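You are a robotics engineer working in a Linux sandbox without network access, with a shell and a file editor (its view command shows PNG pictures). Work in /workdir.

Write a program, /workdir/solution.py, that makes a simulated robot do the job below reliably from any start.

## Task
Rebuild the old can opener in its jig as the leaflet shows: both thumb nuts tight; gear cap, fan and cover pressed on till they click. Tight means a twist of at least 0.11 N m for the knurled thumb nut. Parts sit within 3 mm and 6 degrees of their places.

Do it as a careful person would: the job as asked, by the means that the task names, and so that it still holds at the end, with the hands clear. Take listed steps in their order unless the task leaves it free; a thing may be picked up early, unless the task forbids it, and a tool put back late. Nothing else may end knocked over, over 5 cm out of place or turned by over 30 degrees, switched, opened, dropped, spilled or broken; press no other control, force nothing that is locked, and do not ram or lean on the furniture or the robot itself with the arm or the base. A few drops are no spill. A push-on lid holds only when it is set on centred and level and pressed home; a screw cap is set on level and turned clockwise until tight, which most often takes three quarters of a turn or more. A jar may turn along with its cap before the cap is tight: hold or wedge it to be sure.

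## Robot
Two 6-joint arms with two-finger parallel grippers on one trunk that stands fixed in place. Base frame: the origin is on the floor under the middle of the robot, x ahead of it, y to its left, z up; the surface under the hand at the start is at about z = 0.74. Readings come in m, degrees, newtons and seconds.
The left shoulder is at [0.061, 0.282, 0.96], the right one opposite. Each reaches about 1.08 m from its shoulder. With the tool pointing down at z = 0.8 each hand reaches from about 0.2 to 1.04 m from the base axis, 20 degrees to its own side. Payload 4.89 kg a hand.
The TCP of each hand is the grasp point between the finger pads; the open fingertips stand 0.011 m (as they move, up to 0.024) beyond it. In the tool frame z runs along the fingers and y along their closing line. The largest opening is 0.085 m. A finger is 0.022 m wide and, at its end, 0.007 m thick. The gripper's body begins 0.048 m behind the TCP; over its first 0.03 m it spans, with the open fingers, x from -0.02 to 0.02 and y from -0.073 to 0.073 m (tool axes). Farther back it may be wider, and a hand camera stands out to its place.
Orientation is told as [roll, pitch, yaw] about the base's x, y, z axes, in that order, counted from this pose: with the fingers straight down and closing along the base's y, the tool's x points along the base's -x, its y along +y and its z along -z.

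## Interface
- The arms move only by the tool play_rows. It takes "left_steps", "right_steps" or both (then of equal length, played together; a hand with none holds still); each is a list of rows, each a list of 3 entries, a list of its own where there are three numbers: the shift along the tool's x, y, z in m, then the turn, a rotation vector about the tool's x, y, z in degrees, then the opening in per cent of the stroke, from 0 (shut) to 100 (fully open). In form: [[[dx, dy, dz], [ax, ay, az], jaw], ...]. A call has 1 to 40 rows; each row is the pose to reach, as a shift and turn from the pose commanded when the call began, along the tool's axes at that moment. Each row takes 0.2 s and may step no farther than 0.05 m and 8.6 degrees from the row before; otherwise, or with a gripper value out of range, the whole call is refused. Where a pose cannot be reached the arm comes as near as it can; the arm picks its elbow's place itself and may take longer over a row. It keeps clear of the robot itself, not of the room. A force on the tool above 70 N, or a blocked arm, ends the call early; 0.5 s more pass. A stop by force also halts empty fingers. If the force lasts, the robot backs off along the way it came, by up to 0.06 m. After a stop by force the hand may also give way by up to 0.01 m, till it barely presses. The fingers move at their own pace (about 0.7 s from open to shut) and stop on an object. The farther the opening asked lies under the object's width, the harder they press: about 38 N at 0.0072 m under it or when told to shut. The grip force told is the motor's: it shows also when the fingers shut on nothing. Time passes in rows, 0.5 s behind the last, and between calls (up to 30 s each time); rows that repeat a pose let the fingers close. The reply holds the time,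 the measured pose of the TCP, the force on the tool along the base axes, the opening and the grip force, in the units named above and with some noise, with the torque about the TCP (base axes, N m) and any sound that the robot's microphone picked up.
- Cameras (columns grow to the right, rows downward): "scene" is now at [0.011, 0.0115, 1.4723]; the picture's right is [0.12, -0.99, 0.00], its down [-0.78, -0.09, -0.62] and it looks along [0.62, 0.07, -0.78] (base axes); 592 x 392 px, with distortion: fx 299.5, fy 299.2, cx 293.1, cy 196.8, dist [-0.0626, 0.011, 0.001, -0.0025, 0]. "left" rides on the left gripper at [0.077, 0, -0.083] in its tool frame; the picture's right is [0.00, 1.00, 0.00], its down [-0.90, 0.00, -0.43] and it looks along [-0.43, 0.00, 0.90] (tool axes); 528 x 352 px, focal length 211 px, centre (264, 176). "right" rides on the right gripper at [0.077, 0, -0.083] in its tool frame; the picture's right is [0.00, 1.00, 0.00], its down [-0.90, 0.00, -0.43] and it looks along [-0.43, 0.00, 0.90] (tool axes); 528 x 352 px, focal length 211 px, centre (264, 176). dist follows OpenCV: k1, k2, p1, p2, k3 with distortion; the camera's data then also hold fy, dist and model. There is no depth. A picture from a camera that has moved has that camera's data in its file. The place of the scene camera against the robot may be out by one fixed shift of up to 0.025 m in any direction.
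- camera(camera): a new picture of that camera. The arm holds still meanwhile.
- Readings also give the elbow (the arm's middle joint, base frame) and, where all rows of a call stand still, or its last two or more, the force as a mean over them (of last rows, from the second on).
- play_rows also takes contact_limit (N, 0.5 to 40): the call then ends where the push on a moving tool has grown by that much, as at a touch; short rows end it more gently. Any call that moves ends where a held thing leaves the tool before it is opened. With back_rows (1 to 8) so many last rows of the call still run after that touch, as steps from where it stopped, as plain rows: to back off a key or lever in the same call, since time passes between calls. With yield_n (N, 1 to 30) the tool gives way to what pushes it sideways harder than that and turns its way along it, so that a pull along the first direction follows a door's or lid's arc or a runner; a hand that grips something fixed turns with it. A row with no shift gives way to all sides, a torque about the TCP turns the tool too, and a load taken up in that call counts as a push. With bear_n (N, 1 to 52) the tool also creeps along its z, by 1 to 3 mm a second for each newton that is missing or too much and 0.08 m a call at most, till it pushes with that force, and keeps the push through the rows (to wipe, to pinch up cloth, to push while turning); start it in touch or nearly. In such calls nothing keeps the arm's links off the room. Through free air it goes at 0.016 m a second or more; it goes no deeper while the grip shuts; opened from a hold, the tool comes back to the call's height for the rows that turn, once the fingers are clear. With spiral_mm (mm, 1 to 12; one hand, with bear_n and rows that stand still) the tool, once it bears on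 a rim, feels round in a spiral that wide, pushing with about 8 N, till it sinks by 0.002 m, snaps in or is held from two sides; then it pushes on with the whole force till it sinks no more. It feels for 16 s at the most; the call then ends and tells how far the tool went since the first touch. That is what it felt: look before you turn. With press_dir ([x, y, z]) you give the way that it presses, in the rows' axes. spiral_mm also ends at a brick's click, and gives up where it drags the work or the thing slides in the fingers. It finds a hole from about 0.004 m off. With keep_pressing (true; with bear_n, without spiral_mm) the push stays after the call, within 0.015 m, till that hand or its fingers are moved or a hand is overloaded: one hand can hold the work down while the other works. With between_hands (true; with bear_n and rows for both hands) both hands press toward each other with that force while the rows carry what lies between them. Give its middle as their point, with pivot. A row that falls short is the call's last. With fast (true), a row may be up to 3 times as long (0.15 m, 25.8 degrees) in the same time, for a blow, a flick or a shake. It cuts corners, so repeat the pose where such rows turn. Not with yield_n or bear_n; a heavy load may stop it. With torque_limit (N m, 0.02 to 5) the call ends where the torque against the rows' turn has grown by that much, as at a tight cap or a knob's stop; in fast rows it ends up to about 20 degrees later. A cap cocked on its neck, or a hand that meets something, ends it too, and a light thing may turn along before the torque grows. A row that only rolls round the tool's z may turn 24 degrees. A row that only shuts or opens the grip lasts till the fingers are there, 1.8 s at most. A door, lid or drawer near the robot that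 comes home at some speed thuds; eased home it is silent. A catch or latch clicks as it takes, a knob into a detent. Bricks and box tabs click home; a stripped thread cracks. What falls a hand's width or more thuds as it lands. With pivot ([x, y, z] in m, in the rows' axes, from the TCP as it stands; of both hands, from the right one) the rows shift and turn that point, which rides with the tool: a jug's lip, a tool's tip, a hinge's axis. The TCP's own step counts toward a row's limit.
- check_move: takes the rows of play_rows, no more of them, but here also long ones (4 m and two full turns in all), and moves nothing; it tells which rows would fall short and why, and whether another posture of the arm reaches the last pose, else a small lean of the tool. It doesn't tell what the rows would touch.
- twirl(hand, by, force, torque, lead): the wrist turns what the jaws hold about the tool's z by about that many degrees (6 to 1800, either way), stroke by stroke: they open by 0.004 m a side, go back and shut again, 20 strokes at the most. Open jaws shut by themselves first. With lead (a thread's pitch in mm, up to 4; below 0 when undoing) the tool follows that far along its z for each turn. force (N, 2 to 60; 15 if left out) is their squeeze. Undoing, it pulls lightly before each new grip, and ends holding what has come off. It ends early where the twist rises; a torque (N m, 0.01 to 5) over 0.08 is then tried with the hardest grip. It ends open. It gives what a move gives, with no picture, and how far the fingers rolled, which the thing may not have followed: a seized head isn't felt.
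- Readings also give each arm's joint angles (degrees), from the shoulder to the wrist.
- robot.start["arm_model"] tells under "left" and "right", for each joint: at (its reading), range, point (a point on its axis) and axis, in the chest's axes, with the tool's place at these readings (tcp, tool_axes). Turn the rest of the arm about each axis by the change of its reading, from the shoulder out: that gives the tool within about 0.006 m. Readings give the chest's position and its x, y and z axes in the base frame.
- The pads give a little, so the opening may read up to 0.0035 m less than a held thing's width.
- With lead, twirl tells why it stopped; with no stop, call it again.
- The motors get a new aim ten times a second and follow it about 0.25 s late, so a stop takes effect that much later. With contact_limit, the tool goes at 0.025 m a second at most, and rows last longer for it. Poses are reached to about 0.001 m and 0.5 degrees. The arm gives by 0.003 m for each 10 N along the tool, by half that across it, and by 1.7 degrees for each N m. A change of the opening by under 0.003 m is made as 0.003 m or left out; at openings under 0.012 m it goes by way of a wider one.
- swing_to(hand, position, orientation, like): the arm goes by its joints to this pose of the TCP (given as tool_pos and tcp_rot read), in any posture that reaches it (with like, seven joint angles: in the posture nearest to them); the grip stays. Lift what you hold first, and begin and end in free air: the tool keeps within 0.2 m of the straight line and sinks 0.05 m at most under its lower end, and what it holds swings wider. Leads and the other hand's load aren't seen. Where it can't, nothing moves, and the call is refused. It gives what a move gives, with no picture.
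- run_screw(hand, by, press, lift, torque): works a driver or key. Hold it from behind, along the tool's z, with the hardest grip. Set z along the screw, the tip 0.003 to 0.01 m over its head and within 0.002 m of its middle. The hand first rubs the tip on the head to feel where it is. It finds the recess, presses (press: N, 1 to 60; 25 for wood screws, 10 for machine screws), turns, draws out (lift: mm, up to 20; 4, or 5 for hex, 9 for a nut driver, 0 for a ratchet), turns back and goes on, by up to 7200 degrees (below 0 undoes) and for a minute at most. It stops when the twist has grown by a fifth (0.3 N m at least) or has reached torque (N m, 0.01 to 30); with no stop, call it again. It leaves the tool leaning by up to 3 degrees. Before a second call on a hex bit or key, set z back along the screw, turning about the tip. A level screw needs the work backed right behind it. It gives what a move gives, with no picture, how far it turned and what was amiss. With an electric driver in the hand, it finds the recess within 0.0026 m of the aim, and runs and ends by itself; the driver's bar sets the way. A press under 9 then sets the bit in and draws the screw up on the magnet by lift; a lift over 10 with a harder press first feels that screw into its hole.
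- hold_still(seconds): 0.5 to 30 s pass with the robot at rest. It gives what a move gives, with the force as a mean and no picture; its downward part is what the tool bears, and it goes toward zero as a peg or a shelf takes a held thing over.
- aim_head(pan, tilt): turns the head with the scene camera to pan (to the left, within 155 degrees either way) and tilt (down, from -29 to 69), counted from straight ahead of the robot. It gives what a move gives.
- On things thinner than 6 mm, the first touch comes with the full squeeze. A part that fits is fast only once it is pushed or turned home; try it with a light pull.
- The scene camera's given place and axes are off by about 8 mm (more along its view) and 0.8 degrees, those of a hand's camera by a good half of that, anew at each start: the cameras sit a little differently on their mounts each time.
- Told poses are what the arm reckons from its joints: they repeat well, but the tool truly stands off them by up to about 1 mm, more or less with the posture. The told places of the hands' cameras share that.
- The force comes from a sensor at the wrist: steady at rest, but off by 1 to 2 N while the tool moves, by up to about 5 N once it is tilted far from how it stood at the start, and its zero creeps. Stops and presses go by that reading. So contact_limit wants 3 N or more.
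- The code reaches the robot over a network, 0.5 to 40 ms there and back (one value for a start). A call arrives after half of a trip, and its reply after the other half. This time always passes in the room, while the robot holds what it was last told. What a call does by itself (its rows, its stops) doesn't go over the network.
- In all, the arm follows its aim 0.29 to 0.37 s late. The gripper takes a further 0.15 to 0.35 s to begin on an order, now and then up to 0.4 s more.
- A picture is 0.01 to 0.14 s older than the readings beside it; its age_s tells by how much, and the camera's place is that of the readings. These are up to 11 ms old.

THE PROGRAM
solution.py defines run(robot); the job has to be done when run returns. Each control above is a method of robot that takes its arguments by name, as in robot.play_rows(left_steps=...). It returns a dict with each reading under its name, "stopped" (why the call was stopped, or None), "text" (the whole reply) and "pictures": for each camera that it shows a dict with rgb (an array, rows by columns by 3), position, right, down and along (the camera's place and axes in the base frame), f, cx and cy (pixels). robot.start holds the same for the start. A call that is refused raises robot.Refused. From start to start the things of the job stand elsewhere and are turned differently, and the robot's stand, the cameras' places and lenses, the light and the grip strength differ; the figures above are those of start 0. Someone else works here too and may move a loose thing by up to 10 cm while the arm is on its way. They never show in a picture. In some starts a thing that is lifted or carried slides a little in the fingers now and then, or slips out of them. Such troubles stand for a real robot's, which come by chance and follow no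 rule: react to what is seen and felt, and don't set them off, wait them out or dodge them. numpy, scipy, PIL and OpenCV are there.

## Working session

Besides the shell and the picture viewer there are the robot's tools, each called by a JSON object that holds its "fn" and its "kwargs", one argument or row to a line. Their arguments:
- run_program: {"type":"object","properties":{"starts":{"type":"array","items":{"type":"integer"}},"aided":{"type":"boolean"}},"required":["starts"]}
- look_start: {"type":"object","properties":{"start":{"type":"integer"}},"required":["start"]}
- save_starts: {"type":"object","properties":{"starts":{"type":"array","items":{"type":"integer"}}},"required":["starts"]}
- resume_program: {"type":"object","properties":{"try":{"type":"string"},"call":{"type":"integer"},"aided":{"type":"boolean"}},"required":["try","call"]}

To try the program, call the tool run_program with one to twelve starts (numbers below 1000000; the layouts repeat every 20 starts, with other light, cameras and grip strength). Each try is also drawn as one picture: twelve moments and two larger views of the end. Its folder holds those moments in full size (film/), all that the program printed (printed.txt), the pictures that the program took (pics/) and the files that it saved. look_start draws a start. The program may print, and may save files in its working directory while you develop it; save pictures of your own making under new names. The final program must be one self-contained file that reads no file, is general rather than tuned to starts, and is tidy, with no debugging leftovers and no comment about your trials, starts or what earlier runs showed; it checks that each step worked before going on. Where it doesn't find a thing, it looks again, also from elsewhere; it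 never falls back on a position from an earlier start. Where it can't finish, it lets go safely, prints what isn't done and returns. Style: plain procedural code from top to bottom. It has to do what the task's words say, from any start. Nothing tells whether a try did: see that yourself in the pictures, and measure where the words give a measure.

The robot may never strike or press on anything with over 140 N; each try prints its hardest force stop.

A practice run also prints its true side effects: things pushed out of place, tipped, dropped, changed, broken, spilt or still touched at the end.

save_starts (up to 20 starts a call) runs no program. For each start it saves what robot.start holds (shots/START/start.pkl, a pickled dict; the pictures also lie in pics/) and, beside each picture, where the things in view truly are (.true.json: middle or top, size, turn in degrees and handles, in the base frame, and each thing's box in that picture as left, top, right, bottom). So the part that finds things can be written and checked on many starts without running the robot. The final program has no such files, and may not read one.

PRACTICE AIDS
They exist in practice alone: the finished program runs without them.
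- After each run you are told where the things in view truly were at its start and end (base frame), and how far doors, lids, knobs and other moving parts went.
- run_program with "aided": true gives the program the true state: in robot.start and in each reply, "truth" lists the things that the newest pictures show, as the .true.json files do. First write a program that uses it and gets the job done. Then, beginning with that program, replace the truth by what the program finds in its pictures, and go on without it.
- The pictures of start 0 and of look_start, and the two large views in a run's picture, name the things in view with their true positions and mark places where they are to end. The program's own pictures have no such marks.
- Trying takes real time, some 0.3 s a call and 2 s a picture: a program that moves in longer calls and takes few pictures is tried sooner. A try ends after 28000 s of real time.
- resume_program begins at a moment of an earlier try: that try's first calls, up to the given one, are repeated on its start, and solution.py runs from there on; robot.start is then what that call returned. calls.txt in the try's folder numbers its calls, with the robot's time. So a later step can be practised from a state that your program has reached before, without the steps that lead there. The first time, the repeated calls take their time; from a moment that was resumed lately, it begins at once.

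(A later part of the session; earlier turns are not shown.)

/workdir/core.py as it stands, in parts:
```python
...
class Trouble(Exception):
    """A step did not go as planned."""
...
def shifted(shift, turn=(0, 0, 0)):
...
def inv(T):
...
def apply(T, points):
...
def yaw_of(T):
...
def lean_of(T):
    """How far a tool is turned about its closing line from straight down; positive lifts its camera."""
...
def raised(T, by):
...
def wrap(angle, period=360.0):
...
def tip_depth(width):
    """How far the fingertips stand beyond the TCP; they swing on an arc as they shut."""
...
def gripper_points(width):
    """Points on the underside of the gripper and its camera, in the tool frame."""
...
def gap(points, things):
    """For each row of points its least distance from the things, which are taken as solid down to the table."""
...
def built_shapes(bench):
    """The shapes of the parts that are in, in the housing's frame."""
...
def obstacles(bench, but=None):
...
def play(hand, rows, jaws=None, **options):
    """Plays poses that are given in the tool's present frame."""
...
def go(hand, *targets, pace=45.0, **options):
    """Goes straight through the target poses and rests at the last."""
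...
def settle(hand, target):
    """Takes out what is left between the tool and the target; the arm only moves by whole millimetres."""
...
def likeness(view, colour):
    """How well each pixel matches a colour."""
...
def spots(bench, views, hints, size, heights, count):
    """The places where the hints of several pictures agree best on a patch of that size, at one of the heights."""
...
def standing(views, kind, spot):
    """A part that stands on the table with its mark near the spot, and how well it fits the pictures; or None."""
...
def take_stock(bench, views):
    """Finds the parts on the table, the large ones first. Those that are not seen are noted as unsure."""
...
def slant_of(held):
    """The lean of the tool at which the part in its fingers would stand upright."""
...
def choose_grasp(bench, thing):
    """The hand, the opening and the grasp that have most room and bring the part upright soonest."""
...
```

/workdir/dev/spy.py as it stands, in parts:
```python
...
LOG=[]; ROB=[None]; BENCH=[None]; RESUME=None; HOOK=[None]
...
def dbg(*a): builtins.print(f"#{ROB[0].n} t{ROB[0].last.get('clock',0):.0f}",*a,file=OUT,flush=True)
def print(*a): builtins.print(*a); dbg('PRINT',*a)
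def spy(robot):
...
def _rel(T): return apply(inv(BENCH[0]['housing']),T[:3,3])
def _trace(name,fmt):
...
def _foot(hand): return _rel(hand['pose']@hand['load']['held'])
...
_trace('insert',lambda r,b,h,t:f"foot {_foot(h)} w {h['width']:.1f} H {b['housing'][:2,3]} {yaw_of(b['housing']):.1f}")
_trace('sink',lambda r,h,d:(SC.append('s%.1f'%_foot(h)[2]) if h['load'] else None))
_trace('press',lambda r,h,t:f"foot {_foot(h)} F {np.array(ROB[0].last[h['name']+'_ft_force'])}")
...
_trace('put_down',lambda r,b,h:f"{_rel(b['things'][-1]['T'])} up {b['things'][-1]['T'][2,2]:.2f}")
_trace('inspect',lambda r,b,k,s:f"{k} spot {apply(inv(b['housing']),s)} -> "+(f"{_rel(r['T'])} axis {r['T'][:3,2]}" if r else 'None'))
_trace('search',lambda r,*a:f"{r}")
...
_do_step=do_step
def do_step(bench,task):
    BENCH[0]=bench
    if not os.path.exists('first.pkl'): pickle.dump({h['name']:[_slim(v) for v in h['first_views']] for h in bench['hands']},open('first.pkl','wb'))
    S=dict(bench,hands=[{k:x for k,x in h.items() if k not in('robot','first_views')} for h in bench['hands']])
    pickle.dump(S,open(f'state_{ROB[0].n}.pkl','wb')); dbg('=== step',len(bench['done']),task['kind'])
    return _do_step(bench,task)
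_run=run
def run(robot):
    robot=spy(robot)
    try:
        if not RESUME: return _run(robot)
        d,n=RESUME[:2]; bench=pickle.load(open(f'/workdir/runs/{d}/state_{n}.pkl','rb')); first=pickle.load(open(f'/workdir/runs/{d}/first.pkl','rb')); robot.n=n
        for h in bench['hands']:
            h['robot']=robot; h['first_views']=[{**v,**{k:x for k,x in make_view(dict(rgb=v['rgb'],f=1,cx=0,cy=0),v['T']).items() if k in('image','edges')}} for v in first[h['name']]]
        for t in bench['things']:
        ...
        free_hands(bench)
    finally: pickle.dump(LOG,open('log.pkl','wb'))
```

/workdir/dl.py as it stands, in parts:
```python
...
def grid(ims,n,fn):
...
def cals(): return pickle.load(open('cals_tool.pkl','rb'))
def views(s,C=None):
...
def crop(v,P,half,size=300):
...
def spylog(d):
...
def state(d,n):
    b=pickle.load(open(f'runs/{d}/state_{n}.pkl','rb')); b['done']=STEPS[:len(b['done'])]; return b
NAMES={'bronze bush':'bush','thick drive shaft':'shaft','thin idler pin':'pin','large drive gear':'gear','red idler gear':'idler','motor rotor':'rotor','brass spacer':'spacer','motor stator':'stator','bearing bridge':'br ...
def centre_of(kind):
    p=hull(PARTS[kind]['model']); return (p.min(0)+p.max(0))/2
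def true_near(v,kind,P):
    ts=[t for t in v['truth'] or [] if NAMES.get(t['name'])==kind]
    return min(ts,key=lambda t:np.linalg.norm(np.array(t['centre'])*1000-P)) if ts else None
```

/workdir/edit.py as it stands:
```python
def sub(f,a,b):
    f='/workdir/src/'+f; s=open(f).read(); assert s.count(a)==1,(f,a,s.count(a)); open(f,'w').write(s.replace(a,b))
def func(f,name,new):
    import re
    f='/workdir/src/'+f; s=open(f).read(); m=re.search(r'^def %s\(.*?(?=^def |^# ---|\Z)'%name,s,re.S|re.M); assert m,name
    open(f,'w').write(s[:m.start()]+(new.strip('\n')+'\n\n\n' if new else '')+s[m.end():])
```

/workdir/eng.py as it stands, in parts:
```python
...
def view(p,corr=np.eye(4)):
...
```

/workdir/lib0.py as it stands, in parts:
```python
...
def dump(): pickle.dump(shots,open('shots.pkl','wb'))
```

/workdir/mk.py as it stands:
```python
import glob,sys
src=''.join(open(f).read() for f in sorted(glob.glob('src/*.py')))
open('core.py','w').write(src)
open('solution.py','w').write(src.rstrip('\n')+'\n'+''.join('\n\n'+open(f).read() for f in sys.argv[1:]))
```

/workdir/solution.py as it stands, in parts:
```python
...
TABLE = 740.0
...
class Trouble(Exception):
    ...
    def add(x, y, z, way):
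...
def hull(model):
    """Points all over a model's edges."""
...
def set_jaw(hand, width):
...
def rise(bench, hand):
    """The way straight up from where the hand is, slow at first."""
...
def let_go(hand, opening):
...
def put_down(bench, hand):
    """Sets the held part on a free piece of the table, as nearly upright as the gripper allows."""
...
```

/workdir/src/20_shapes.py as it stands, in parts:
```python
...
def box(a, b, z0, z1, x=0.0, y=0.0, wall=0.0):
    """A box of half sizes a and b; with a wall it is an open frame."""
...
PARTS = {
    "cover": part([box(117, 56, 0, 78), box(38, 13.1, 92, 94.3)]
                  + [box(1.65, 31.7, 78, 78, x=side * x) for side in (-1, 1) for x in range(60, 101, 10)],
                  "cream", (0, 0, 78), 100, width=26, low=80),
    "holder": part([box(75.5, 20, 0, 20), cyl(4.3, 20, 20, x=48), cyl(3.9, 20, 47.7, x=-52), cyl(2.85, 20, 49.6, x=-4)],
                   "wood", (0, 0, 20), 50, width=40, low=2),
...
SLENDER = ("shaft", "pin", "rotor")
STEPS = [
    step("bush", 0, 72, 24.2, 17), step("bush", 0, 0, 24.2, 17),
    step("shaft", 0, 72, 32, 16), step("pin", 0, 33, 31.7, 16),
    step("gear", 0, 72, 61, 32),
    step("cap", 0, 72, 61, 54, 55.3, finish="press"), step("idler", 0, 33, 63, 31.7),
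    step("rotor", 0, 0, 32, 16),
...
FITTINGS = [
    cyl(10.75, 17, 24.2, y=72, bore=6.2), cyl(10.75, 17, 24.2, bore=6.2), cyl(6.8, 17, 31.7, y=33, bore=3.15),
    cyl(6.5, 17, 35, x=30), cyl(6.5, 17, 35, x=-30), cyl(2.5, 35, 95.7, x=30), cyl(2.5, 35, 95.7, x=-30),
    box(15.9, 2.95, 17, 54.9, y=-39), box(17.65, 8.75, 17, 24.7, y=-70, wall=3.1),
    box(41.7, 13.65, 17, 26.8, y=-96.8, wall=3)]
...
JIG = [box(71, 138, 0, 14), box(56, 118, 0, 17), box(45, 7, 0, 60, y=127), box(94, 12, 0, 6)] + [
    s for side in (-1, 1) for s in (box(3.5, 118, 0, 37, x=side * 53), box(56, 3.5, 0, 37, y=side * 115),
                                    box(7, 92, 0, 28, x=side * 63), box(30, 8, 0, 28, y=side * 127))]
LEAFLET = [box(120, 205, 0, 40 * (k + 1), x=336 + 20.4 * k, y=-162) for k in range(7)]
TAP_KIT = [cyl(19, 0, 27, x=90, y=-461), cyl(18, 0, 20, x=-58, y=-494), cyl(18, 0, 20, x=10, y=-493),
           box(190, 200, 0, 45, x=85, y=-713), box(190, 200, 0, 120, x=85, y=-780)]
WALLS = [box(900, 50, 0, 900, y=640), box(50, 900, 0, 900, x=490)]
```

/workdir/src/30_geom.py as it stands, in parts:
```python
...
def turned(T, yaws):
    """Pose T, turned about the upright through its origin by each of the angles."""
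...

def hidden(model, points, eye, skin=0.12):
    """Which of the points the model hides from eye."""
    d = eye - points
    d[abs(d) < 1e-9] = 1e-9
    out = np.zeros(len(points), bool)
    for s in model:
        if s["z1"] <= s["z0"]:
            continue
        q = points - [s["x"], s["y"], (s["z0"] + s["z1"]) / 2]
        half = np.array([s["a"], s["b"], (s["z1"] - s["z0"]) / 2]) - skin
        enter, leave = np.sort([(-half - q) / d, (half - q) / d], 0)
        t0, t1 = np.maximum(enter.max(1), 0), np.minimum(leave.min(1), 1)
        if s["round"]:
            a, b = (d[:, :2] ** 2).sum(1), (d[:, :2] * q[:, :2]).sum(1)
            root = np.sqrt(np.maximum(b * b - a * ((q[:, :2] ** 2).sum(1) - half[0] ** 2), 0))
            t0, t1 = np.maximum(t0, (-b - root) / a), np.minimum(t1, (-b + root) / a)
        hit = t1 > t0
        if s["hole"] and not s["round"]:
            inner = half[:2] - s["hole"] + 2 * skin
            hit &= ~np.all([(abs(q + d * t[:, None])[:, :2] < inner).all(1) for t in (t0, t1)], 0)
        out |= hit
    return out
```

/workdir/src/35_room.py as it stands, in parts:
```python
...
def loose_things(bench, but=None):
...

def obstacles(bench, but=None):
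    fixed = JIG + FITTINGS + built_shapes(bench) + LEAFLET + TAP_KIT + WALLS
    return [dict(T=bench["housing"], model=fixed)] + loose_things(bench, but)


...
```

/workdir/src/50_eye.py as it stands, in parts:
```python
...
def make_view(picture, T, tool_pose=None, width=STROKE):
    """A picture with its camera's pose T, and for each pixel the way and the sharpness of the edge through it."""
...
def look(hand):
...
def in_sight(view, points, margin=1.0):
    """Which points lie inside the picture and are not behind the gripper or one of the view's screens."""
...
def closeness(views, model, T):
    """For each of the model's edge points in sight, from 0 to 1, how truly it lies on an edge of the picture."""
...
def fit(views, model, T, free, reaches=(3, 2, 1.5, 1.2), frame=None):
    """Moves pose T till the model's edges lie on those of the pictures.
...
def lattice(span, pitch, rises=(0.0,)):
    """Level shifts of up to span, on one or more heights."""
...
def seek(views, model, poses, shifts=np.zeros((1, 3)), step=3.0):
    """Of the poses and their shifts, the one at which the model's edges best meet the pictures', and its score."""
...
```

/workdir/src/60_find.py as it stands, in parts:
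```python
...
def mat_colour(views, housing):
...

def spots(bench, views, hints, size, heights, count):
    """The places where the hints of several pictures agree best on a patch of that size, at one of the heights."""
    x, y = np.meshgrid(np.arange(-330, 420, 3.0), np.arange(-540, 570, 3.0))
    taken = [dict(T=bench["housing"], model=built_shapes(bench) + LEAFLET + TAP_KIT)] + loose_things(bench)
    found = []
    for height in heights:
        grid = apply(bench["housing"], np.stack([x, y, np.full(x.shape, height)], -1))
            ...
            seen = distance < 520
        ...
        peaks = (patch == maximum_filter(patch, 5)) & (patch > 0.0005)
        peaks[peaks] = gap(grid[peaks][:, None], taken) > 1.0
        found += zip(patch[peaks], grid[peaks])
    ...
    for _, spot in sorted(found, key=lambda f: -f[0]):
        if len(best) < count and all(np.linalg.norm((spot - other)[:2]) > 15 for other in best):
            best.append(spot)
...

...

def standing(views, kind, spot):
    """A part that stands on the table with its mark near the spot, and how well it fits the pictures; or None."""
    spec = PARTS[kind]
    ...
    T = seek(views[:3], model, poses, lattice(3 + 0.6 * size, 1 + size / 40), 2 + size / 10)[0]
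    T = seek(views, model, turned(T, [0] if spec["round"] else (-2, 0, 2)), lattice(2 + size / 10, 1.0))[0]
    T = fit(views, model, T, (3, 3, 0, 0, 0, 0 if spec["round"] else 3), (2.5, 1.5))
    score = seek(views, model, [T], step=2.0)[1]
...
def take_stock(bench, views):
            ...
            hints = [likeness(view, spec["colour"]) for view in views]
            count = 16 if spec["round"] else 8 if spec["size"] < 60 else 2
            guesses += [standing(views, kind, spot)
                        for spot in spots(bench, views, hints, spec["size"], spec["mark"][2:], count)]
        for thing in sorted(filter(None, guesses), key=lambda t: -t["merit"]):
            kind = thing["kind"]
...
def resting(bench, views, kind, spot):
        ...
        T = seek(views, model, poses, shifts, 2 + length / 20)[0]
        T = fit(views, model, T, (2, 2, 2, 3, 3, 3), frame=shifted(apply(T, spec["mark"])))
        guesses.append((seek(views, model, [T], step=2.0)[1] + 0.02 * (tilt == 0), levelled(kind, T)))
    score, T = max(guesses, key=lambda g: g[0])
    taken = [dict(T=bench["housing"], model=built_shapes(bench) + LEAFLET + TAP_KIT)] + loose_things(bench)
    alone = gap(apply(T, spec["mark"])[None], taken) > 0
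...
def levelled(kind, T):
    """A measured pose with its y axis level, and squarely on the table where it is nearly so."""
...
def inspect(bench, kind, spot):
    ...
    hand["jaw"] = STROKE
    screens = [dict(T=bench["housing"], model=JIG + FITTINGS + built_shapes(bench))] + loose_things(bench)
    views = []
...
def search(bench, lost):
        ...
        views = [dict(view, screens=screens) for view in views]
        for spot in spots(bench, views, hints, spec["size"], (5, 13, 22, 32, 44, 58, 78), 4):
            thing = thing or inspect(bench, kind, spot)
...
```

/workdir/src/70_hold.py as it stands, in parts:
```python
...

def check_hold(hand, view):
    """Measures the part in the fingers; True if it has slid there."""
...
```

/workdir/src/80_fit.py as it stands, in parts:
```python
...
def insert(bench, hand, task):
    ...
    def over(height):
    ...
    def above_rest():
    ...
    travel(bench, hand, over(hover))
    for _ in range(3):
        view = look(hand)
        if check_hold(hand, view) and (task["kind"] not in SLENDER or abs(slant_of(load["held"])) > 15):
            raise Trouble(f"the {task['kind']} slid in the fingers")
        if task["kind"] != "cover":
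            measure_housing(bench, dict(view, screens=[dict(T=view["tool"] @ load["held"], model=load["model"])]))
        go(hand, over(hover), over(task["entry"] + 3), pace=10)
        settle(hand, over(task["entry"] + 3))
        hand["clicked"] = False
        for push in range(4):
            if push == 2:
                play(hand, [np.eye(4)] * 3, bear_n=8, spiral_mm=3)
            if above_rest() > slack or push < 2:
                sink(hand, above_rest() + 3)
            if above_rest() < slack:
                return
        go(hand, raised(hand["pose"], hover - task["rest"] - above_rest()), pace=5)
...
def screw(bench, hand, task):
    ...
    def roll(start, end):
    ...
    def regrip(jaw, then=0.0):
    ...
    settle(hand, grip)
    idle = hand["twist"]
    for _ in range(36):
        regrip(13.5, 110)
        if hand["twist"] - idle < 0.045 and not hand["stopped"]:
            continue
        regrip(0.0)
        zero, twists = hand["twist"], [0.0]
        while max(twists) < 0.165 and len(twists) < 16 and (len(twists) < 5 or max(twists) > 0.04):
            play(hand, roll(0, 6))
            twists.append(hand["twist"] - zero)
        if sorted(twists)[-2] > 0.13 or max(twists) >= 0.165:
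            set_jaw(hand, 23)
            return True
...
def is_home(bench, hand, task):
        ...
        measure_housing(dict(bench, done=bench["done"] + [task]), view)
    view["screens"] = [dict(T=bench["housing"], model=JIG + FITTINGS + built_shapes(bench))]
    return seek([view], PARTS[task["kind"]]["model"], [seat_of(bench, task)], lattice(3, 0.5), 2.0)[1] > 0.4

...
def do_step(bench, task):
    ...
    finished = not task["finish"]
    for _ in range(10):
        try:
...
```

```bash
cd /workdir; cat > t7.py <<'EOF'
from dl import *
def chk(view,kind,model,held,width):
    frame=view['tool']; square=not PARTS[kind]['round']
    pads = frame @ shifted([0, 0, tip_depth(width) - 5]); 
    shifts = np.arange(0, 12.1, .5)[:,None] * frame[:3, 2]
    def best(turns):
        poses = [pads @ shifted([0, 0, 0], [0, turn, 0]) @ inv(pads) @ frame @ held for turn in turns]
        T=fit([view], model, seek([view], model, poses, shifts,2.0)[0], (0, square, 1, 0, len(turns)>1, square), (2, 1.2), pads)
        return T,closeness([view],model,T).mean()
    T0=fit([view], model, frame@held, (0, square, 1, 0, 0, square), (2, 1.2), pads); s0=closeness([view],model,T0).mean()
    (T1,s1),(T2,s2)=best([0]),best(range(-21,22,3))
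    T=max([(s0+.15,T0),(s1,T1),(s2-.15,T2)],key=lambda g:g[0])[1]
    return s1-s0,s2-max(s0+.15,s1),inv(frame)@T
R={}
for d in ('019_start1','019_start2','019_start13','019_start7'):
    for v in [v for v in spylog(d) if v['tag']=='insert']:
        ld=v['load']; k=ld['kind']; v['screens']=[dict(T=v['H'],model=JIG+FITTINGS+built_shapes(dict(done=STEPS[:v['step']])))]*(k!='cover')
        pads = shifted([0, 0, tip_depth(ld['width']) - 5]); row=[]
        for dz,rot in ((0,0),(3,0),(6,0),(2,8)):
            h=inv(shifted([0,0,dz])@pads@shifted([0,0,0],[0,rot,0])@inv(pads))@ld['held']
            a,b,s=chk(v,k,ld['model'],h,ld['width']); e=s[:3,3]-ld['held'][:3,3]; row.append((a,b,e[0],e[2],abs(slant_of(s))))
        R.setdefault(k,[]).append(row)
for k,r in R.items():
    r=np.array(r); print(f"{k:7s} g1 {r[:,0,0].max():.2f} g2 {r[:,0,1].max():.2f} z {r[:,0,3].mean():.1f}|"," | ".join(f"ex {abs(r[:,j,2]).max():.1f} ez {abs(r[:,j,3]).max():.1f} t {r[:,j,4].max():.0f}" for j in (0,1,2,3)))
EOF
python3 t7.py
```

```text
bush    g1 0.00 g2 -0.14 z 0.0| ex 0.0 ez 0.4 t 0 | ex 0.0 ez 2.6 t 0 | ex 0.0 ez 1.0 t 0 | ex 1.7 ez 2.1 t 8
shaft   g1 0.00 g2 -0.06 z -0.1| ex 0.0 ez 0.3 t 0 | ex 9.1 ez 6.9 t 21 | ex 4.8 ez 4.9 t 12 | ex 3.8 ez 4.0 t 8
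pin     g1 0.00 g2 0.41 z -0.5| ex 1.6 ez 0.8 t 3 | ex 0.0 ez 3.1 t 0 | ex 0.0 ez 2.9 t 0 | ex 3.8 ez 3.8 t 8
gear    g1 0.00 g2 -0.15 z -0.6| ex 0.0 ez 0.7 t 0 | ex 0.0 ez 1.4 t 0 | ex 0.0 ez 0.9 t 0 | ex 1.8 ez 1.8 t 8
cap     g1 0.01 g2 0.06 z 0.1| ex 0.0 ez 0.5 t 0 | ex 1.3 ez 2.1 t 21 | ex 0.5 ez 2.1 t 21 | ex 0.8 ez 1.4 t 8
idler   g1 0.00 g2 -0.14 z -0.1| ex 0.0 ez 0.4 t 0 | ex 0.0 ez 2.0 t 0 | ex 0.0 ez 0.4 t 0 | ex 3.0 ez 1.8 t 8
rotor   g1 0.00 g2 -0.11 z 0.1| ex 0.0 ez 0.6 t 0 | ex 0.0 ez 2.4 t 0 | ex 0.0 ez 1.6 t 0 | ex 8.8 ez 2.9 t 8
spacer  g1 0.00 g2 -0.19 z -0.4| ex 0.0 ez 0.9 t 0 | ex 0.0 ez 2.3 t 0 | ex 0.0 ez 2.0 t 0 | ex 2.0 ez 2.1 t 8
stator  g1 -0.00 g2 -0.04 z -0.5| ex 0.0 ez 0.6 t 0 | ex 0.0 ez 0.6 t 0 | ex 0.0 ez 0.6 t 0 | ex 0.2 ez 0.5 t 2
bridge  g1 0.00 g2 -0.11 z -0.7| ex 0.0 ez 1.2 t 0 | ex 0.0 ez 1.7 t 0 | ex 0.0 ez 1.2 t 0 | ex 0.7 ez 2.2 t 8
nut     g1 0.00 g2 -0.14 z -0.4| ex 0.0 ez 1.5 t 0 | ex 0.0 ez 2.5 t 0 | ex 0.0 ez 2.1 t 0 | ex 0.9 ez 2.6 t 8
fan     g1 0.00 g2 -0.12 z -0.5| ex 0.0 ez 0.6 t 0 | ex 0.0 ez 2.9 t 0 | ex 0.0 ez 0.7 t 0 | ex 0.7 ez 1.4 t 8
switch  g1 0.00 g2 -0.01 z 0.1| ex 0.0 ez 0.4 t 0 | ex 2.3 ez 3.1 t 9 | ex 1.9 ez 5.6 t 9 | ex 2.2 ez 3.3 t 8
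weight  g1 0.12 g2 0.02 z -0.1| ex 0.0 ez 0.4 t 0 | ex 0.0 ez 1.7 t 0 | ex 0.0 ez 1.3 t 0 | ex 3.3 ez 1.3 t 8
cover   g1 0.00 g2 -0.13 z -0.8| ex 0.0 ez 1.2 t 0 | ex 0.0 ez 2.9 t 0 | ex 0.0 ez 1.2 t 0 | ex 11.6 ez 2.8 t 8
```

```bash
cd /workdir; grep take_stock runs/019_start*/out.txt; cat > t8.py <<'EOF'
from dl import *
TH=pickle.load(open('things.pkl','rb')); O={**pickle.load(open('o1','rb')),**pickle.load(open('o2','rb'))}
for s in sorted(O):
    t=[t for t in TH[s] if t['kind']=='cover']; o=[t for t in O[s]['things'] if t['kind']=='cover'][0]
    if t: print(s,(o['T']-t[0]['T'])[:2,3],round(wrap(yaw_of(o['T'])-yaw_of(t[0]['T']),180),1),round(o['merit'],2),end=' | ')
print()
for s,k in ((2,'rotor'),(16,'rotor'),(7,'rotor'),(7,'bridge')): print(s,k,[apply(inv(O[s]['housing']),t['T'][:3,3]) for t in TH[s] if t['kind']==k])
t0=time.time()
for s in sorted(O):
    b=O[s]; b['hands']=[dict(name=n,side=sd,shoulder=np.array([60,420*sd,960.])) for n,sd in (('right',-1),('left',1))]
    T=[t for t in b['things']]; out=[]
    for task in STEPS:
        th=min((t for t in b['things'] if t['kind']==task['kind']),key=lambda t:t['sure'])
        if th['sure']:
            try:
                h,op,(G,held,w)=choose_grasp(b,th)
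                room=gap(apply(raised(G,2.5),gripper_points(op)),obstacles(b,th))
                if abs(lean_of(G))>1 or room<5 or op<min(85,w+11): out.append(f"{task['kind']}(lean {lean_of(G):.0f} room {room:.1f} op {op-w:.0f})")
            except Trouble as e: out.append(task['kind']+' NO')
        b['things']=[t for t in b['things'] if t is not th]; b['done'].append(task)
    print(s,*out)
print(time.time()-t0)
EOF
python3 t8.py
```

```text
runs/019_start1/out.txt:#50 t71 take_stock unsure []  cpu96
runs/019_start13/out.txt:#50 t68 take_stock unsure []  cpu98
runs/019_start2/out.txt:#50 t69 take_stock unsure []  cpu97
runs/019_start7/out.txt:#50 t70 take_stock unsure ['rotor']  cpu99
0 [1.22 0.51] 0.1 1.08 | 1 [ 0.03 -0.81] -0.8 1.1 | 3 [-0.04  0.39] 0.3 1.07 | 4 [ 0.39 -0.18] 0.0 1.15 | 5 [ 0.61 -0.74] -0.0 1.12 | 6 [ 0.17 -0.32] 0.0 1.12 | 7 [-0.15 -0.82] 0.3 1.14 | 8 [4.2  3.78] -4.0 0.75 | 9 [0.33 0.47] 0.1 1.09 | 10 [ 1.55 -0.08] 0.6 1.1 | 14 [ 1.14 -0.42] -0.3 1.15 | 15 [3.19 0.15] -0.9 1.04 | 16 [ 0.69 -0.5 ] 0.1 1.11 | 17 [0.08 0.75] 0.2 1.04 | 18 [1.48 0.76] -0.0 1.08 | 19 [2.6  0.11] -1.1 1.01 | 
2 rotor [array([248.03, 105.92,   0.  ])]
16 rotor [array([159.71, -35.7 ,   0.  ])]
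7 rotor [array([85.78, -9.28,  3.  ])]
7 bridge [array([  24.48, -290.22,    0.  ])]
0 bridge(lean 0 room 4.9 op 9)
1
2
3
4 cover(lean -12 room 99.0 op 11)
5 cover(lean -12 room 99.0 op 11)
6 weight(lean 0 room 1.8 op 9)
7 gear(lean -12 room 21.3 op 11) idler(lean -12 room 76.0 op 11) cover(lean -24 room 99.0 op 11)
8 rotor(lean -12 room 80.3 op 11) bridge(lean 0 room 4.9 op 9) switch(lean 0 room 3.9 op 11)
9
10
11
12
13 switch(lean 0 room 1.8 op 11) weight(lean 0 room 4.9 op 9)
14
15 weight(lean 0 room 3.2 op 9) cover(lean -12 room 91.1 op 11)
16
17
18
19 gear(lean -12 room 69.1 op 11) cover(lean -24 room 76.5 op 11)
52.21685028076172
```

```bash
cd /workdir; cat >> dl.py <<'EOF'
def first(d):
    F=pickle.load(open(f'runs/{d}/first.pkl','rb'))
    return {h:[{**v,**{k:x for k,x in make_view(dict(rgb=v['rgb'],f=1,cx=0,cy=0),v['T']).items() if k in('image','edges')}} for v in V] for h,V in F.items()}
EOF
cat > t9.py <<'EOF'
from dl import *
import cProfile,pstats
F=first('019_start7'); V=F['right']+F['left']; b=state('019_start7',50); H=b['housing']; P=np.array([845,-9,743+55.])
b2=dict(b,things=[t for t in b['things'] if PARTS[t['kind']]['size']>14])
screens=[dict(T=H, model=[box(56, 134, 0, 36)] + LEAFLET + TAP_KIT)]+[t for t in b2['things'] if PARTS[t['kind']]['size']>20]
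V=[dict(v,screens=screens) for v in V]
S=spots(b2,V,[likeness(v,'white') for v in V],13,[55],40); print([i for i,s in enumerate(S) if np.linalg.norm((s-P)[:2])<15],[s-P for s in S if np.linalg.norm((s-P)[:2])<15])
print(standing(V,'rotor',P))
W=[v for v in V if in_sight(v,P[None],4)[0]]; W=sorted(W,key=lambda v: np.linalg.norm(v["T"][:3, 3] - P))[:6]
grid([crop(v,P-[0,0,10],60,300) for v in W]+[crop(dict(v,rgb=(np.dstack([likeness(v,'white')]*3)*255).astype(np.uint8)),P-[0,0,10],60,300) for v in W],len(W),'v/a.png')
pr=cProfile.Profile(); pr.enable(); take_stock(dict(b,things=[]),V); pr.disable(); pstats.Stats(pr).sort_stats('cumtime').print_stats(14)
EOF
python3 t9.py 2>&1 | cut -c1-150 | grep -v '^$'
```

```text
[14] [array([-1.41, -0.39, -3.  ])]
None
         18431071 function calls in 85.566 seconds
   Ordered by: cumulative time
   List reduced from 212 to 14 due to restriction <14>
   ncalls  tottime  percall  cumtime  percall filename:lineno(function)
        1    0.010    0.010   85.566   85.566 /workdir/core.py:724(take_stock)
     9171    1.000    0.000   49.394    0.005 /workdir/core.py:483(in_sight)
      156    0.013    0.000   48.277    0.309 /workdir/core.py:707(standing)
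    60068    8.808    0.000   47.303    0.001 /workdir/core.py:218(hidden)
      423    7.936    0.019   40.480    0.096 /workdir/core.py:578(seek)
       14    0.436    0.031   35.759    2.554 /workdir/core.py:658(spots)
     6451    0.280    0.000   22.273    0.003 /workdir/core.py:504(visible_edges)
   271778   20.819    0.000   20.819    0.000 {method 'sort' of 'numpy.ndarray' objects}
   819168   17.495    0.000   17.495    0.000 {method 'reduce' of 'numpy.ufunc' objects}
    37683    7.510    0.000   11.704    0.000 /workdir/core.py:472(pixels)
     6467    0.496    0.000    7.201    0.001 /workdir/core.py:180(edge_points)
   274155    0.113    0.000    7.126    0.000 {method 'max' of 'numpy.ndarray' objects}
   271808    0.108    0.000    7.057    0.000 {method 'min' of 'numpy.ndarray' objects}
```

View /workdir/v/a.png

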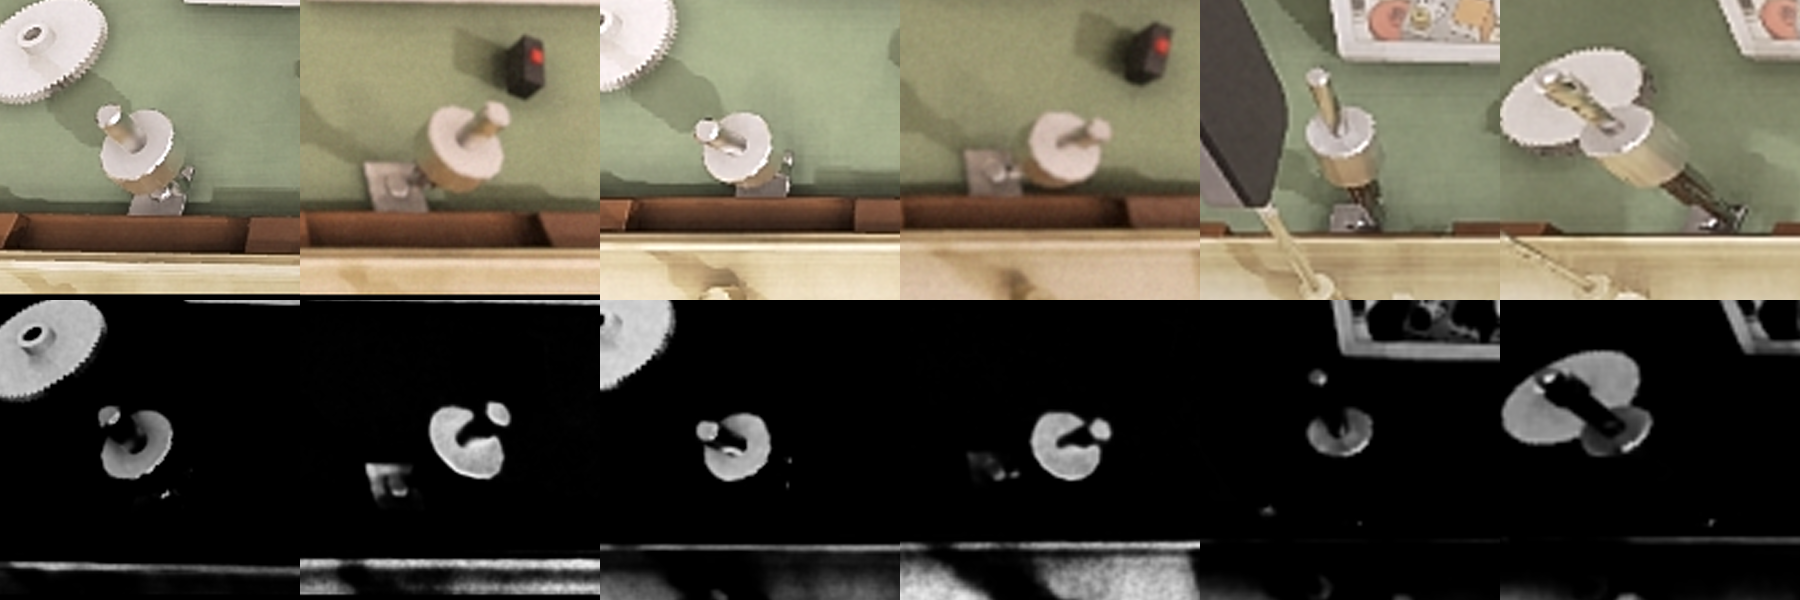

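```bash
cd /workdir; cat > e1.py <<'EOF'
from edit import *
func('30_geom.py','hidden','''
def hidden(model, points, eye, skin=0.12):
    """Which of the points the model hides from eye."""
    points, d = points.T.copy(), (eye - points).T.copy()
    d[abs(d) < 1e-9] = 1e-9
    out = np.zeros(points.shape[1], bool)
    for s in model:
        if s["z1"] <= s["z0"]:
            continue
        q = points - [[s["x"]], [s["y"]], [(s["z0"] + s["z1"]) / 2]]
        half = np.array([[s["a"]], [s["b"]], [(s["z1"] - s["z0"]) / 2]]) - skin
        middle, span = -q / d, abs(half / d)
        t0, t1 = (middle - span).max(0, initial=0), (middle + span).min(0, initial=1)
        if s["round"]:
            a, b = (d[:2] ** 2).sum(0), (d[:2] * q[:2]).sum(0)
            root = np.sqrt(np.maximum(b * b - a * ((q[:2] ** 2).sum(0) - half[0] ** 2), 0))
            t0, t1 = np.maximum(t0, (-b - root) / a), np.minimum(t1, (-b + root) / a)
        hit = t1 > t0
        if s["hole"] and not s["round"]:
            inner = half[:2] - s["hole"] + 2 * skin
            hit &= ~np.all([(abs(q + d * t)[:2] < inner).all(0) for t in (t0, t1)], 0)
        out |= hit
    return out
''')
func('70_hold.py','check_hold','''
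def check_hold(hand, view, swung):
    """Measures how far the part has slid down between the fingers and, if asked, how it has swung about the pads."""
    load, frame = hand["load"], view["tool"]
    model, T, square = load["model"], frame @ load["held"], not PARTS[load["kind"]]["round"]
    pads = frame @ shifted([0, 0, tip_depth(load["width"]) - 5])
    poses = [pads @ shifted([0, 0, 0], [0, turn, 0]) @ inv(pads) @ T for turn in (range(-21, 22, 3) if swung else [0])]
    slid = seek([view], model, poses, np.arange(0, 12.1, 0.5)[:, None] * frame[:3, 2], 2.0)[0]
    slid = fit([view], model, slid, (0, square, 1, 0, swung, square), (2, 1.2), pads)
    steady = fit([view], model, T, (0.1 * square, square, 0.1, 0, 0, square), (2, 1.2), pads)
    gain = closeness([view], model, slid).mean() - closeness([view], model, steady).mean()
    load["held"] = inv(frame) @ (slid if gain > 0.15 else steady)
''')
sub('80_fit.py','''    for _ in range(3):
        view = look(hand)
        if check_hold(hand, view) and (task["kind"] not in SLENDER or abs(slant_of(load["held"])) > 15):
            raise Trouble(f"the {task['kind']} slid in the fingers")
''','''    for attempt in range(3):
        view = look(hand)
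        check_hold(hand, dict(view, screens=[work(bench)]), attempt > 0 and task["kind"] in SLENDER)
''')
sub('80_fit.py','''        go(hand, over(hover), over(task["entry"] + 3), pace=10)
        settle(hand, over(task["entry"] + 3))
        hand["clicked"] = False
''','''        hand["clicked"] = False
        go(hand, over(hover), over(task["entry"] + 3), pace=5, contact_limit=8)
        settle(hand, over(task["entry"] + 3))
''')
sub('80_fit.py','''            if above_rest() < slack:
''','''            if above_rest() < slack or hand["clicked"]:
''')
sub('80_fit.py','''    view["screens"] = [dict(T=bench["housing"], model=JIG + FITTINGS + built_shapes(bench))]
''','''    view["screens"] = [work(bench)]
''')
sub('60_find.py','''[dict(T=bench["housing"], model=JIG + FITTINGS + built_shapes(bench))] + loose''','''[work(bench)] + loose''')
sub('35_room.py','''def obstacles(bench, but=None):
    fixed = JIG + FITTINGS + built_shapes(bench) + LEAFLET + TAP_KIT + WALLS
    return [dict(T=bench["housing"], model=fixed)] + loose_things(bench, but)
''','''def work(bench):
    """The jig and the housing with all that is in it."""
    return dict(T=bench["housing"], model=JIG + FITTINGS + built_shapes(bench))


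def obstacles(bench, but=None):
    return [work(bench), dict(T=bench["housing"], model=LEAFLET + TAP_KIT + WALLS)] + loose_things(bench, but)
''')
sub('80_fit.py','''    idle = hand["twist"]
    for _ in range(36):
        regrip(13.5, 110)
        if hand["twist"] - idle < 0.045 and not hand["stopped"]:
            continue
        regrip(0.0)
        zero, twists = hand["twist"], [0.0]
        while max(twists) < 0.165 and len(twists) < 16 and (len(twists) < 5 or max(twists) > 0.04):
            play(hand, roll(0, 6))
            twists.append(hand["twist"] - zero)
        if sorted(twists)[-2] > 0.13 or max(twists) >= 0.165:
''','''    idle = [hand["twist"]]
    for _ in range(36):
        regrip(13.5, 110)
        idle.append(hand["twist"])
        if idle[-1] - np.median(idle) < 0.05 and not hand["stopped"]:
            continue
        regrip(0.0)
        twists = [0.0]
        while max(twists) < 0.165 and len(twists) < 16 and (len(twists) < 5 or max(twists) > 0.05):
            play(hand, roll(0, 6))
            twists.append(hand["twist"] - np.median(idle))
        if max(twists) >= 0.165 or len(twists) == 16 and sorted(twists)[-2] > 0.13:
''')
sub('60_find.py','''def standing(views, kind, spot):''','''def standing(bench, views, kind, spot):''')
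sub('60_find.py','''standing(views, kind, spot)
                        for''','''standing(bench, views, kind, spot)
                        for''')
sub('60_find.py','''    T = seek(views, model, turned(T, [0] if spec["round"] else (-2, 0, 2)), lattice(2 + size / 10, 1.0))[0]
''','''    rises = (0, 3) if gap(T[None, :3, 3], [work(bench)]) < 6 else (0,)
    T = seek(views, model, turned(T, [0] if spec["round"] else (-2, 0, 2)), lattice(2 + size / 10, 1.0, rises))[0]
''')
sub('60_find.py','''        T = fit(views, model, T, (2, 2, 2, 3, 3, 3), frame=shifted(apply(T, spec["mark"])))
        guesses.append((seek(views, model, [T], step=2.0)[1] + 0.02 * (tilt == 0), levelled(kind, T)))
    score, T = max(guesses, key=lambda g: g[0])
''','''        T = levelled(kind, fit(views, model, T, (2, 2, 2, 3, 3, 3), frame=shifted(apply(T, spec["mark"]))))
        guesses.append(fit(views, model, T, (2, 2, 0, 0, 0, 3), (1.5, 1.2), shifted(apply(T, spec["mark"]))))
    T = max(guesses, key=lambda T: (closeness(views, model, T) - 0.3).sum())
    score = seek(views, model, [T], step=2.0)[1]
''')
EOF
python3 e1.py; python3 mk.py; cat > t9.py <<'EOF'
from dl import *
TH=pickle.load(open('things.pkl','rb')); C=cals(); O={**pickle.load(open('o1','rb')),**pickle.load(open('o2','rb'))}
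def sets():
    for s in (1,2,13,7):
        F=first(f'019_start{s}'); yield s,F['right']+F['left'],state(f'019_start{s}',50)
    for s in (16,0,3,4,5,8,9,12,15,19):
        V=views(s,C)
        for hand in ('left','right'):
            W=[v for v in V if v['hand']==hand]; m=mat_colour(W,O[s]['housing'])
            for v in W: v['mat']=m
        yield s,[v for v in V if v['tag']=='survey'],O[s]
for s,V,b in sets():
    H=b['housing']; P=apply([t for t in TH[s] if t['kind']=='rotor'][0]['T'],[0,0,55])
    b2=dict(b,things=[t for t in b['things'] if PARTS[t['kind']]['size']>14])
    screens=[dict(T=H, model=[box(56, 134, 0, 36)] + LEAFLET + TAP_KIT)]+[t for t in b2['things'] if PARTS[t['kind']]['size']>20]
    V=[dict(v,screens=screens) for v in V]; hints=[likeness(v,'white') for v in V]; out=[]; t0=time.time()
    for size in (13,20,30):
        S=spots(b2,V,hints,size,[55],40); out.append([(i,round(float(np.linalg.norm((x-P)[:2])))) for i,x in enumerate(S) if np.linalg.norm((x-P)[:2])<15][:1])
    th=standing(b2,V,'rotor',P); print(s,out,th and (round(th['merit'],2),th['T'][2,3]-740),'%.1f'%(time.time()-t0),flush=True)
EOF
python3 t9.py
```

```text
1 [[(1, 3)], [(4, 3)], [(6, 2)]] (np.float64(0.85), np.float64(0.0)) 1.0
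2 [[(4, 2)], [(8, 2)], [(10, 2)]] (np.float64(0.76), np.float64(0.0)) 0.9
13 [[(4, 2)], [(6, 2)], [(11, 2)]] (np.float64(0.88), np.float64(0.0)) 1.0
7 [[(14, 1)], [(15, 1)], [(16, 1)]] (np.float64(0.8), np.float64(3.0)) 0.9
16 [[(17, 5)], [(16, 4)], [(20, 4)]] (np.float64(0.74), np.float64(0.0)) 0.8
0 [[(8, 4)], [(9, 2)], [(9, 2)]] (np.float64(0.87), np.float64(0.0)) 0.8
3 [[(1, 4)], [(5, 3)], [(6, 3)]] (np.float64(0.89), np.float64(0.0)) 0.8
4 [[(14, 6)], [(17, 2)], []] (np.float64(0.81), np.float64(0.0)) 0.7
5 [[(1, 2)], [(3, 2)], [(6, 2)]] (np.float64(0.87), np.float64(0.0)) 0.8
8 [[(0, 4)], [(0, 4)], [(5, 2)]] (np.float64(0.86), np.float64(0.0)) 0.8
9 [[(0, 3)], [(0, 1)], [(2, 1)]] (np.float64(0.94), np.float64(0.0)) 0.7
12 [[(0, 4)], [(0, 1)], [(0, 1)]] (np.float64(0.92), np.float64(0.0)) 0.9
15 [[(2, 5)], [(7, 2)], [(8, 2)]] (np.float64(0.89), np.float64(0.0)) 0.9
19 [[(0, 2)], [(0, 1)], [(5, 2)]] (np.float64(0.87), np.float64(0.0)) 0.7
```

```bash
cd /workdir; cat > e1.py <<'EOF'
from edit import *
sub('60_find.py','''def spots(bench, views, hints, size, heights, count):
    """The places where the hints of several pictures agree best on a patch of that size, at one of the heights."""
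    x, y = np.meshgrid(np.arange(-330, 420, 3.0), np.arange(-540, 570, 3.0))
    taken = [dict(T=bench["housing"], model=built_shapes(bench) + LEAFLET + TAP_KIT)] + loose_things(bench)
''','''def occupied(bench):
    """The things among which no part that is looked for can be."""
    return [dict(T=bench["housing"], model=built_shapes(bench) + LEAFLET + TAP_KIT)] + loose_things(bench)


def spots(bench, views, hints, size, heights):
    """The places where the hints of several pictures agree best on a patch of that size, at one of the heights."""
    x, y = np.meshgrid(np.arange(-330, 420, 3.0), np.arange(-540, 570, 3.0))
''')
sub('60_find.py','gap(grid[peaks][:, None], taken) > 1.0','gap(grid[peaks][:, None], occupied(bench)) > 1.0')
sub('60_find.py','if len(best) < count and all','if len(best) < 60 and all')
sub('60_find.py','''            count = 16 if spec["round"] else 8 if spec["size"] < 60 else 2
            guesses += [standing(bench, views, kind, spot)
                        for spot in spots(bench, views, hints, spec["size"], spec["mark"][2:], count)]
''','''            free = [spot for spot in spots(bench, views, hints, spec["size"], spec["mark"][2:])
                    if gap(np.array([[*spot[:2], TABLE]]), [fixed] + bench["things"]) > 0]
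            count = 16 if spec["round"] else 8 if spec["size"] < 60 else 2
            guesses += [standing(bench, views, kind, spot) for spot in free[:count]]
''')
sub('60_find.py','''    taken = [dict(T=bench["housing"], model=built_shapes(bench) + LEAFLET + TAP_KIT)] + loose_things(bench)
    alone = gap(apply(T, spec["mark"])[None], taken) > 0
''','''    alone = gap(apply(T, spec["mark"])[None], occupied(bench)) > 0
''')
sub('60_find.py','''spec["size"], (5, 13, 22, 32, 44, 58, 78), 4):''','''spec["size"], (5, 13, 22, 32, 44, 58, 78))[:4]:''')
sub('80_fit.py','for _ in range(10):','for _ in range(14):')
EOF
python3 e1.py; cat > dev/drops.py <<'EOF'
import random
RNG=random.Random(int(os.getcwd().split('start')[-1])*7+int(os.getcwd().split('/')[-1][:3])); DROPPED=set(); MODE=dict(insert=True)
class Done(Exception): pass
_insert2=insert
def insert(bench,hand,task):
    if id(task) not in DROPPED:
        DROPPED.add(id(task)); big=task['kind'] in('cover','stator','weight')
        h=RNG.uniform(15,45 if big else 80); lean=RNG.choice([0,RNG.uniform(-25,25)])*(not big); h+=22*(task['kind'] in('shaft','pin'))*(lean!=0)
        up=raised(hand['pose'],h); go(hand,up,up@shifted([0,0,0],[0,lean,0]),pace=15)
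        load,jaw=hand['load'],hand['jaw']; let_go(hand,load['width']+RNG.uniform(.5,4)); go(hand,raised(hand['pose'],70)); set_jaw(hand,jaw); hand['load']=load
        dbg('DROP',task['kind'],'h %.0f lean %.0f'%(h,lean)); raise Trouble('test drop')
    if not MODE['insert']:
        go(hand,*rise(bench,hand)); look(hand); put_down(bench,hand); bench['things'][-1].update(sure=True,kind='used'); raise Done()
    _insert2(bench,hand,task)
def screw(bench,hand,task): return True
_do_step2=do_step
def do_step(bench,task):
    try: ok=_do_step2(bench,task)
    except Done: ok=True
    if not ok:
        dbg('FAILED',task['kind']); MODE['insert']=False
        for t in bench['things']:
            if not t['sure'] and t['kind']==task['kind']: t['kind']='used'
    return True
_built=built_shapes
def built_shapes(bench):
    if MODE['insert']: MODE['n']=len(bench['done']); return _built(bench)
    return _built(dict(done=bench['done'][:MODE.get('n',0)]))
EOF
python3 - <<'EOF'
s=open('/workdir/dev/spy.py').read()
s=s.replace("""SC.append('s%.1f'%_foot(h)[2])""","""SC.append('s%.1f%s'%(_foot(h)[2],'' if not h['stopped'] else np.array(ROB[0].last[h['name']+'_ft_force'])))""")
s=s.replace("""_trace('inspect',lambda r,b,k,s:f"{k} spot {apply(inv(b['housing']),s)} -> "+(f"{_rel(r['T'])} axis {r['T'][:3,2]}" if r else 'None'))""","""NAMES={'bronze bush':'bush','thick drive shaft':'shaft','thin idler pin':'pin','large drive gear':'gear','red idler gear':'idler','motor rotor':'rotor','brass spacer':'spacer','motor stator':'stator','bearing bridge':'bridge','micro switch block':'switch','iron foot weight':'weight','gear retaining cap':'cap','knurled thumb nut':'nut','blue cooling fan':'fan','can opener cover':'cover'}
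def _mid(k,T): p=hull(PARTS[k]['model']); return apply(inv(BENCH[0]['housing'])@T,(p.min(0)+p.max(0))/2).round()
def _truth(k): return [(apply(inv(BENCH[0]['housing']),np.array(t['centre'])*1000).round().tolist(),t['tilt']) for t in ROB[0].truth or [] if NAMES.get(t['name'])==k]
_trace('inspect',lambda r,b,k,s:f"{k} spot {apply(inv(b['housing']),s).round()} -> "+(f"{_mid(k,r['T'])} tilt {math.degrees(math.acos(np.clip(r['T'][2,2],-1,1))):.0f}" if r else 'None')+f" TRUE {_truth(k)}")
_resting=resting
def resting(bench,views,kind,spot):
    r=_resting(bench,views,kind,spot)
    LOG[-1]['rest']=dict(kind=kind,spot=spot,things=[dict(t) for t in bench['things']],result=r and dict(r),built=built_shapes(bench)); return r""")
s=s.replace("""    return _do_step(bench,task)""","""    pickle.dump(LOG,open('log.pkl','wb'))
    return _do_step(bench,task)""")
open('/workdir/dev/spy.py','w').write(s)
EOF
python3 mk.py dev/spy.py dev/drops.py; python3 -c "
import os; os.chdir('/workdir/runs/019_start7'); s=open('/workdir/solution.py').read().replace(\"open('out.txt','w')\",\"open('/dev/null','w')\"); exec(s)"; cat > t1.py <<'EOF'
from dl import *
TH=pickle.load(open('things.pkl','rb'))
for d in sys.argv[1:]:
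    s=int(d.split('start')[1])%20; t0=time.time(); F=first(d); n=min(int(re.findall(r'state_(\d+)',f)[0]) for f in glob.glob(f'runs/{d}/state_*.pkl'))
    bench=dict(state(d,n),things=[],done=[]); take_stock(bench,F['right']+F['left'])
    bad=[t['kind'] for t in TH[s] if not any(o['kind']==t['kind'] and o['sure'] and np.linalg.norm((o['T']-t['T'])[:2,3])<3 and (PARTS[t['kind']]['round'] or abs(wrap(yaw_of(o['T'])-yaw_of(t['T']),360 if t['kind']=='stator' else 180))<3) for o in bench['things'])]
    print(d,'%.0fs'%(time.time()-t0),'bad',bad,'unsure',[o['kind'] for o in bench['things'] if not o['sure']],flush=True)
EOF
python3 t1.py 019_start7 019_start2
```

```text
019_start7 40s bad [] unsure []
019_start2 39s bad [] unsure []
```

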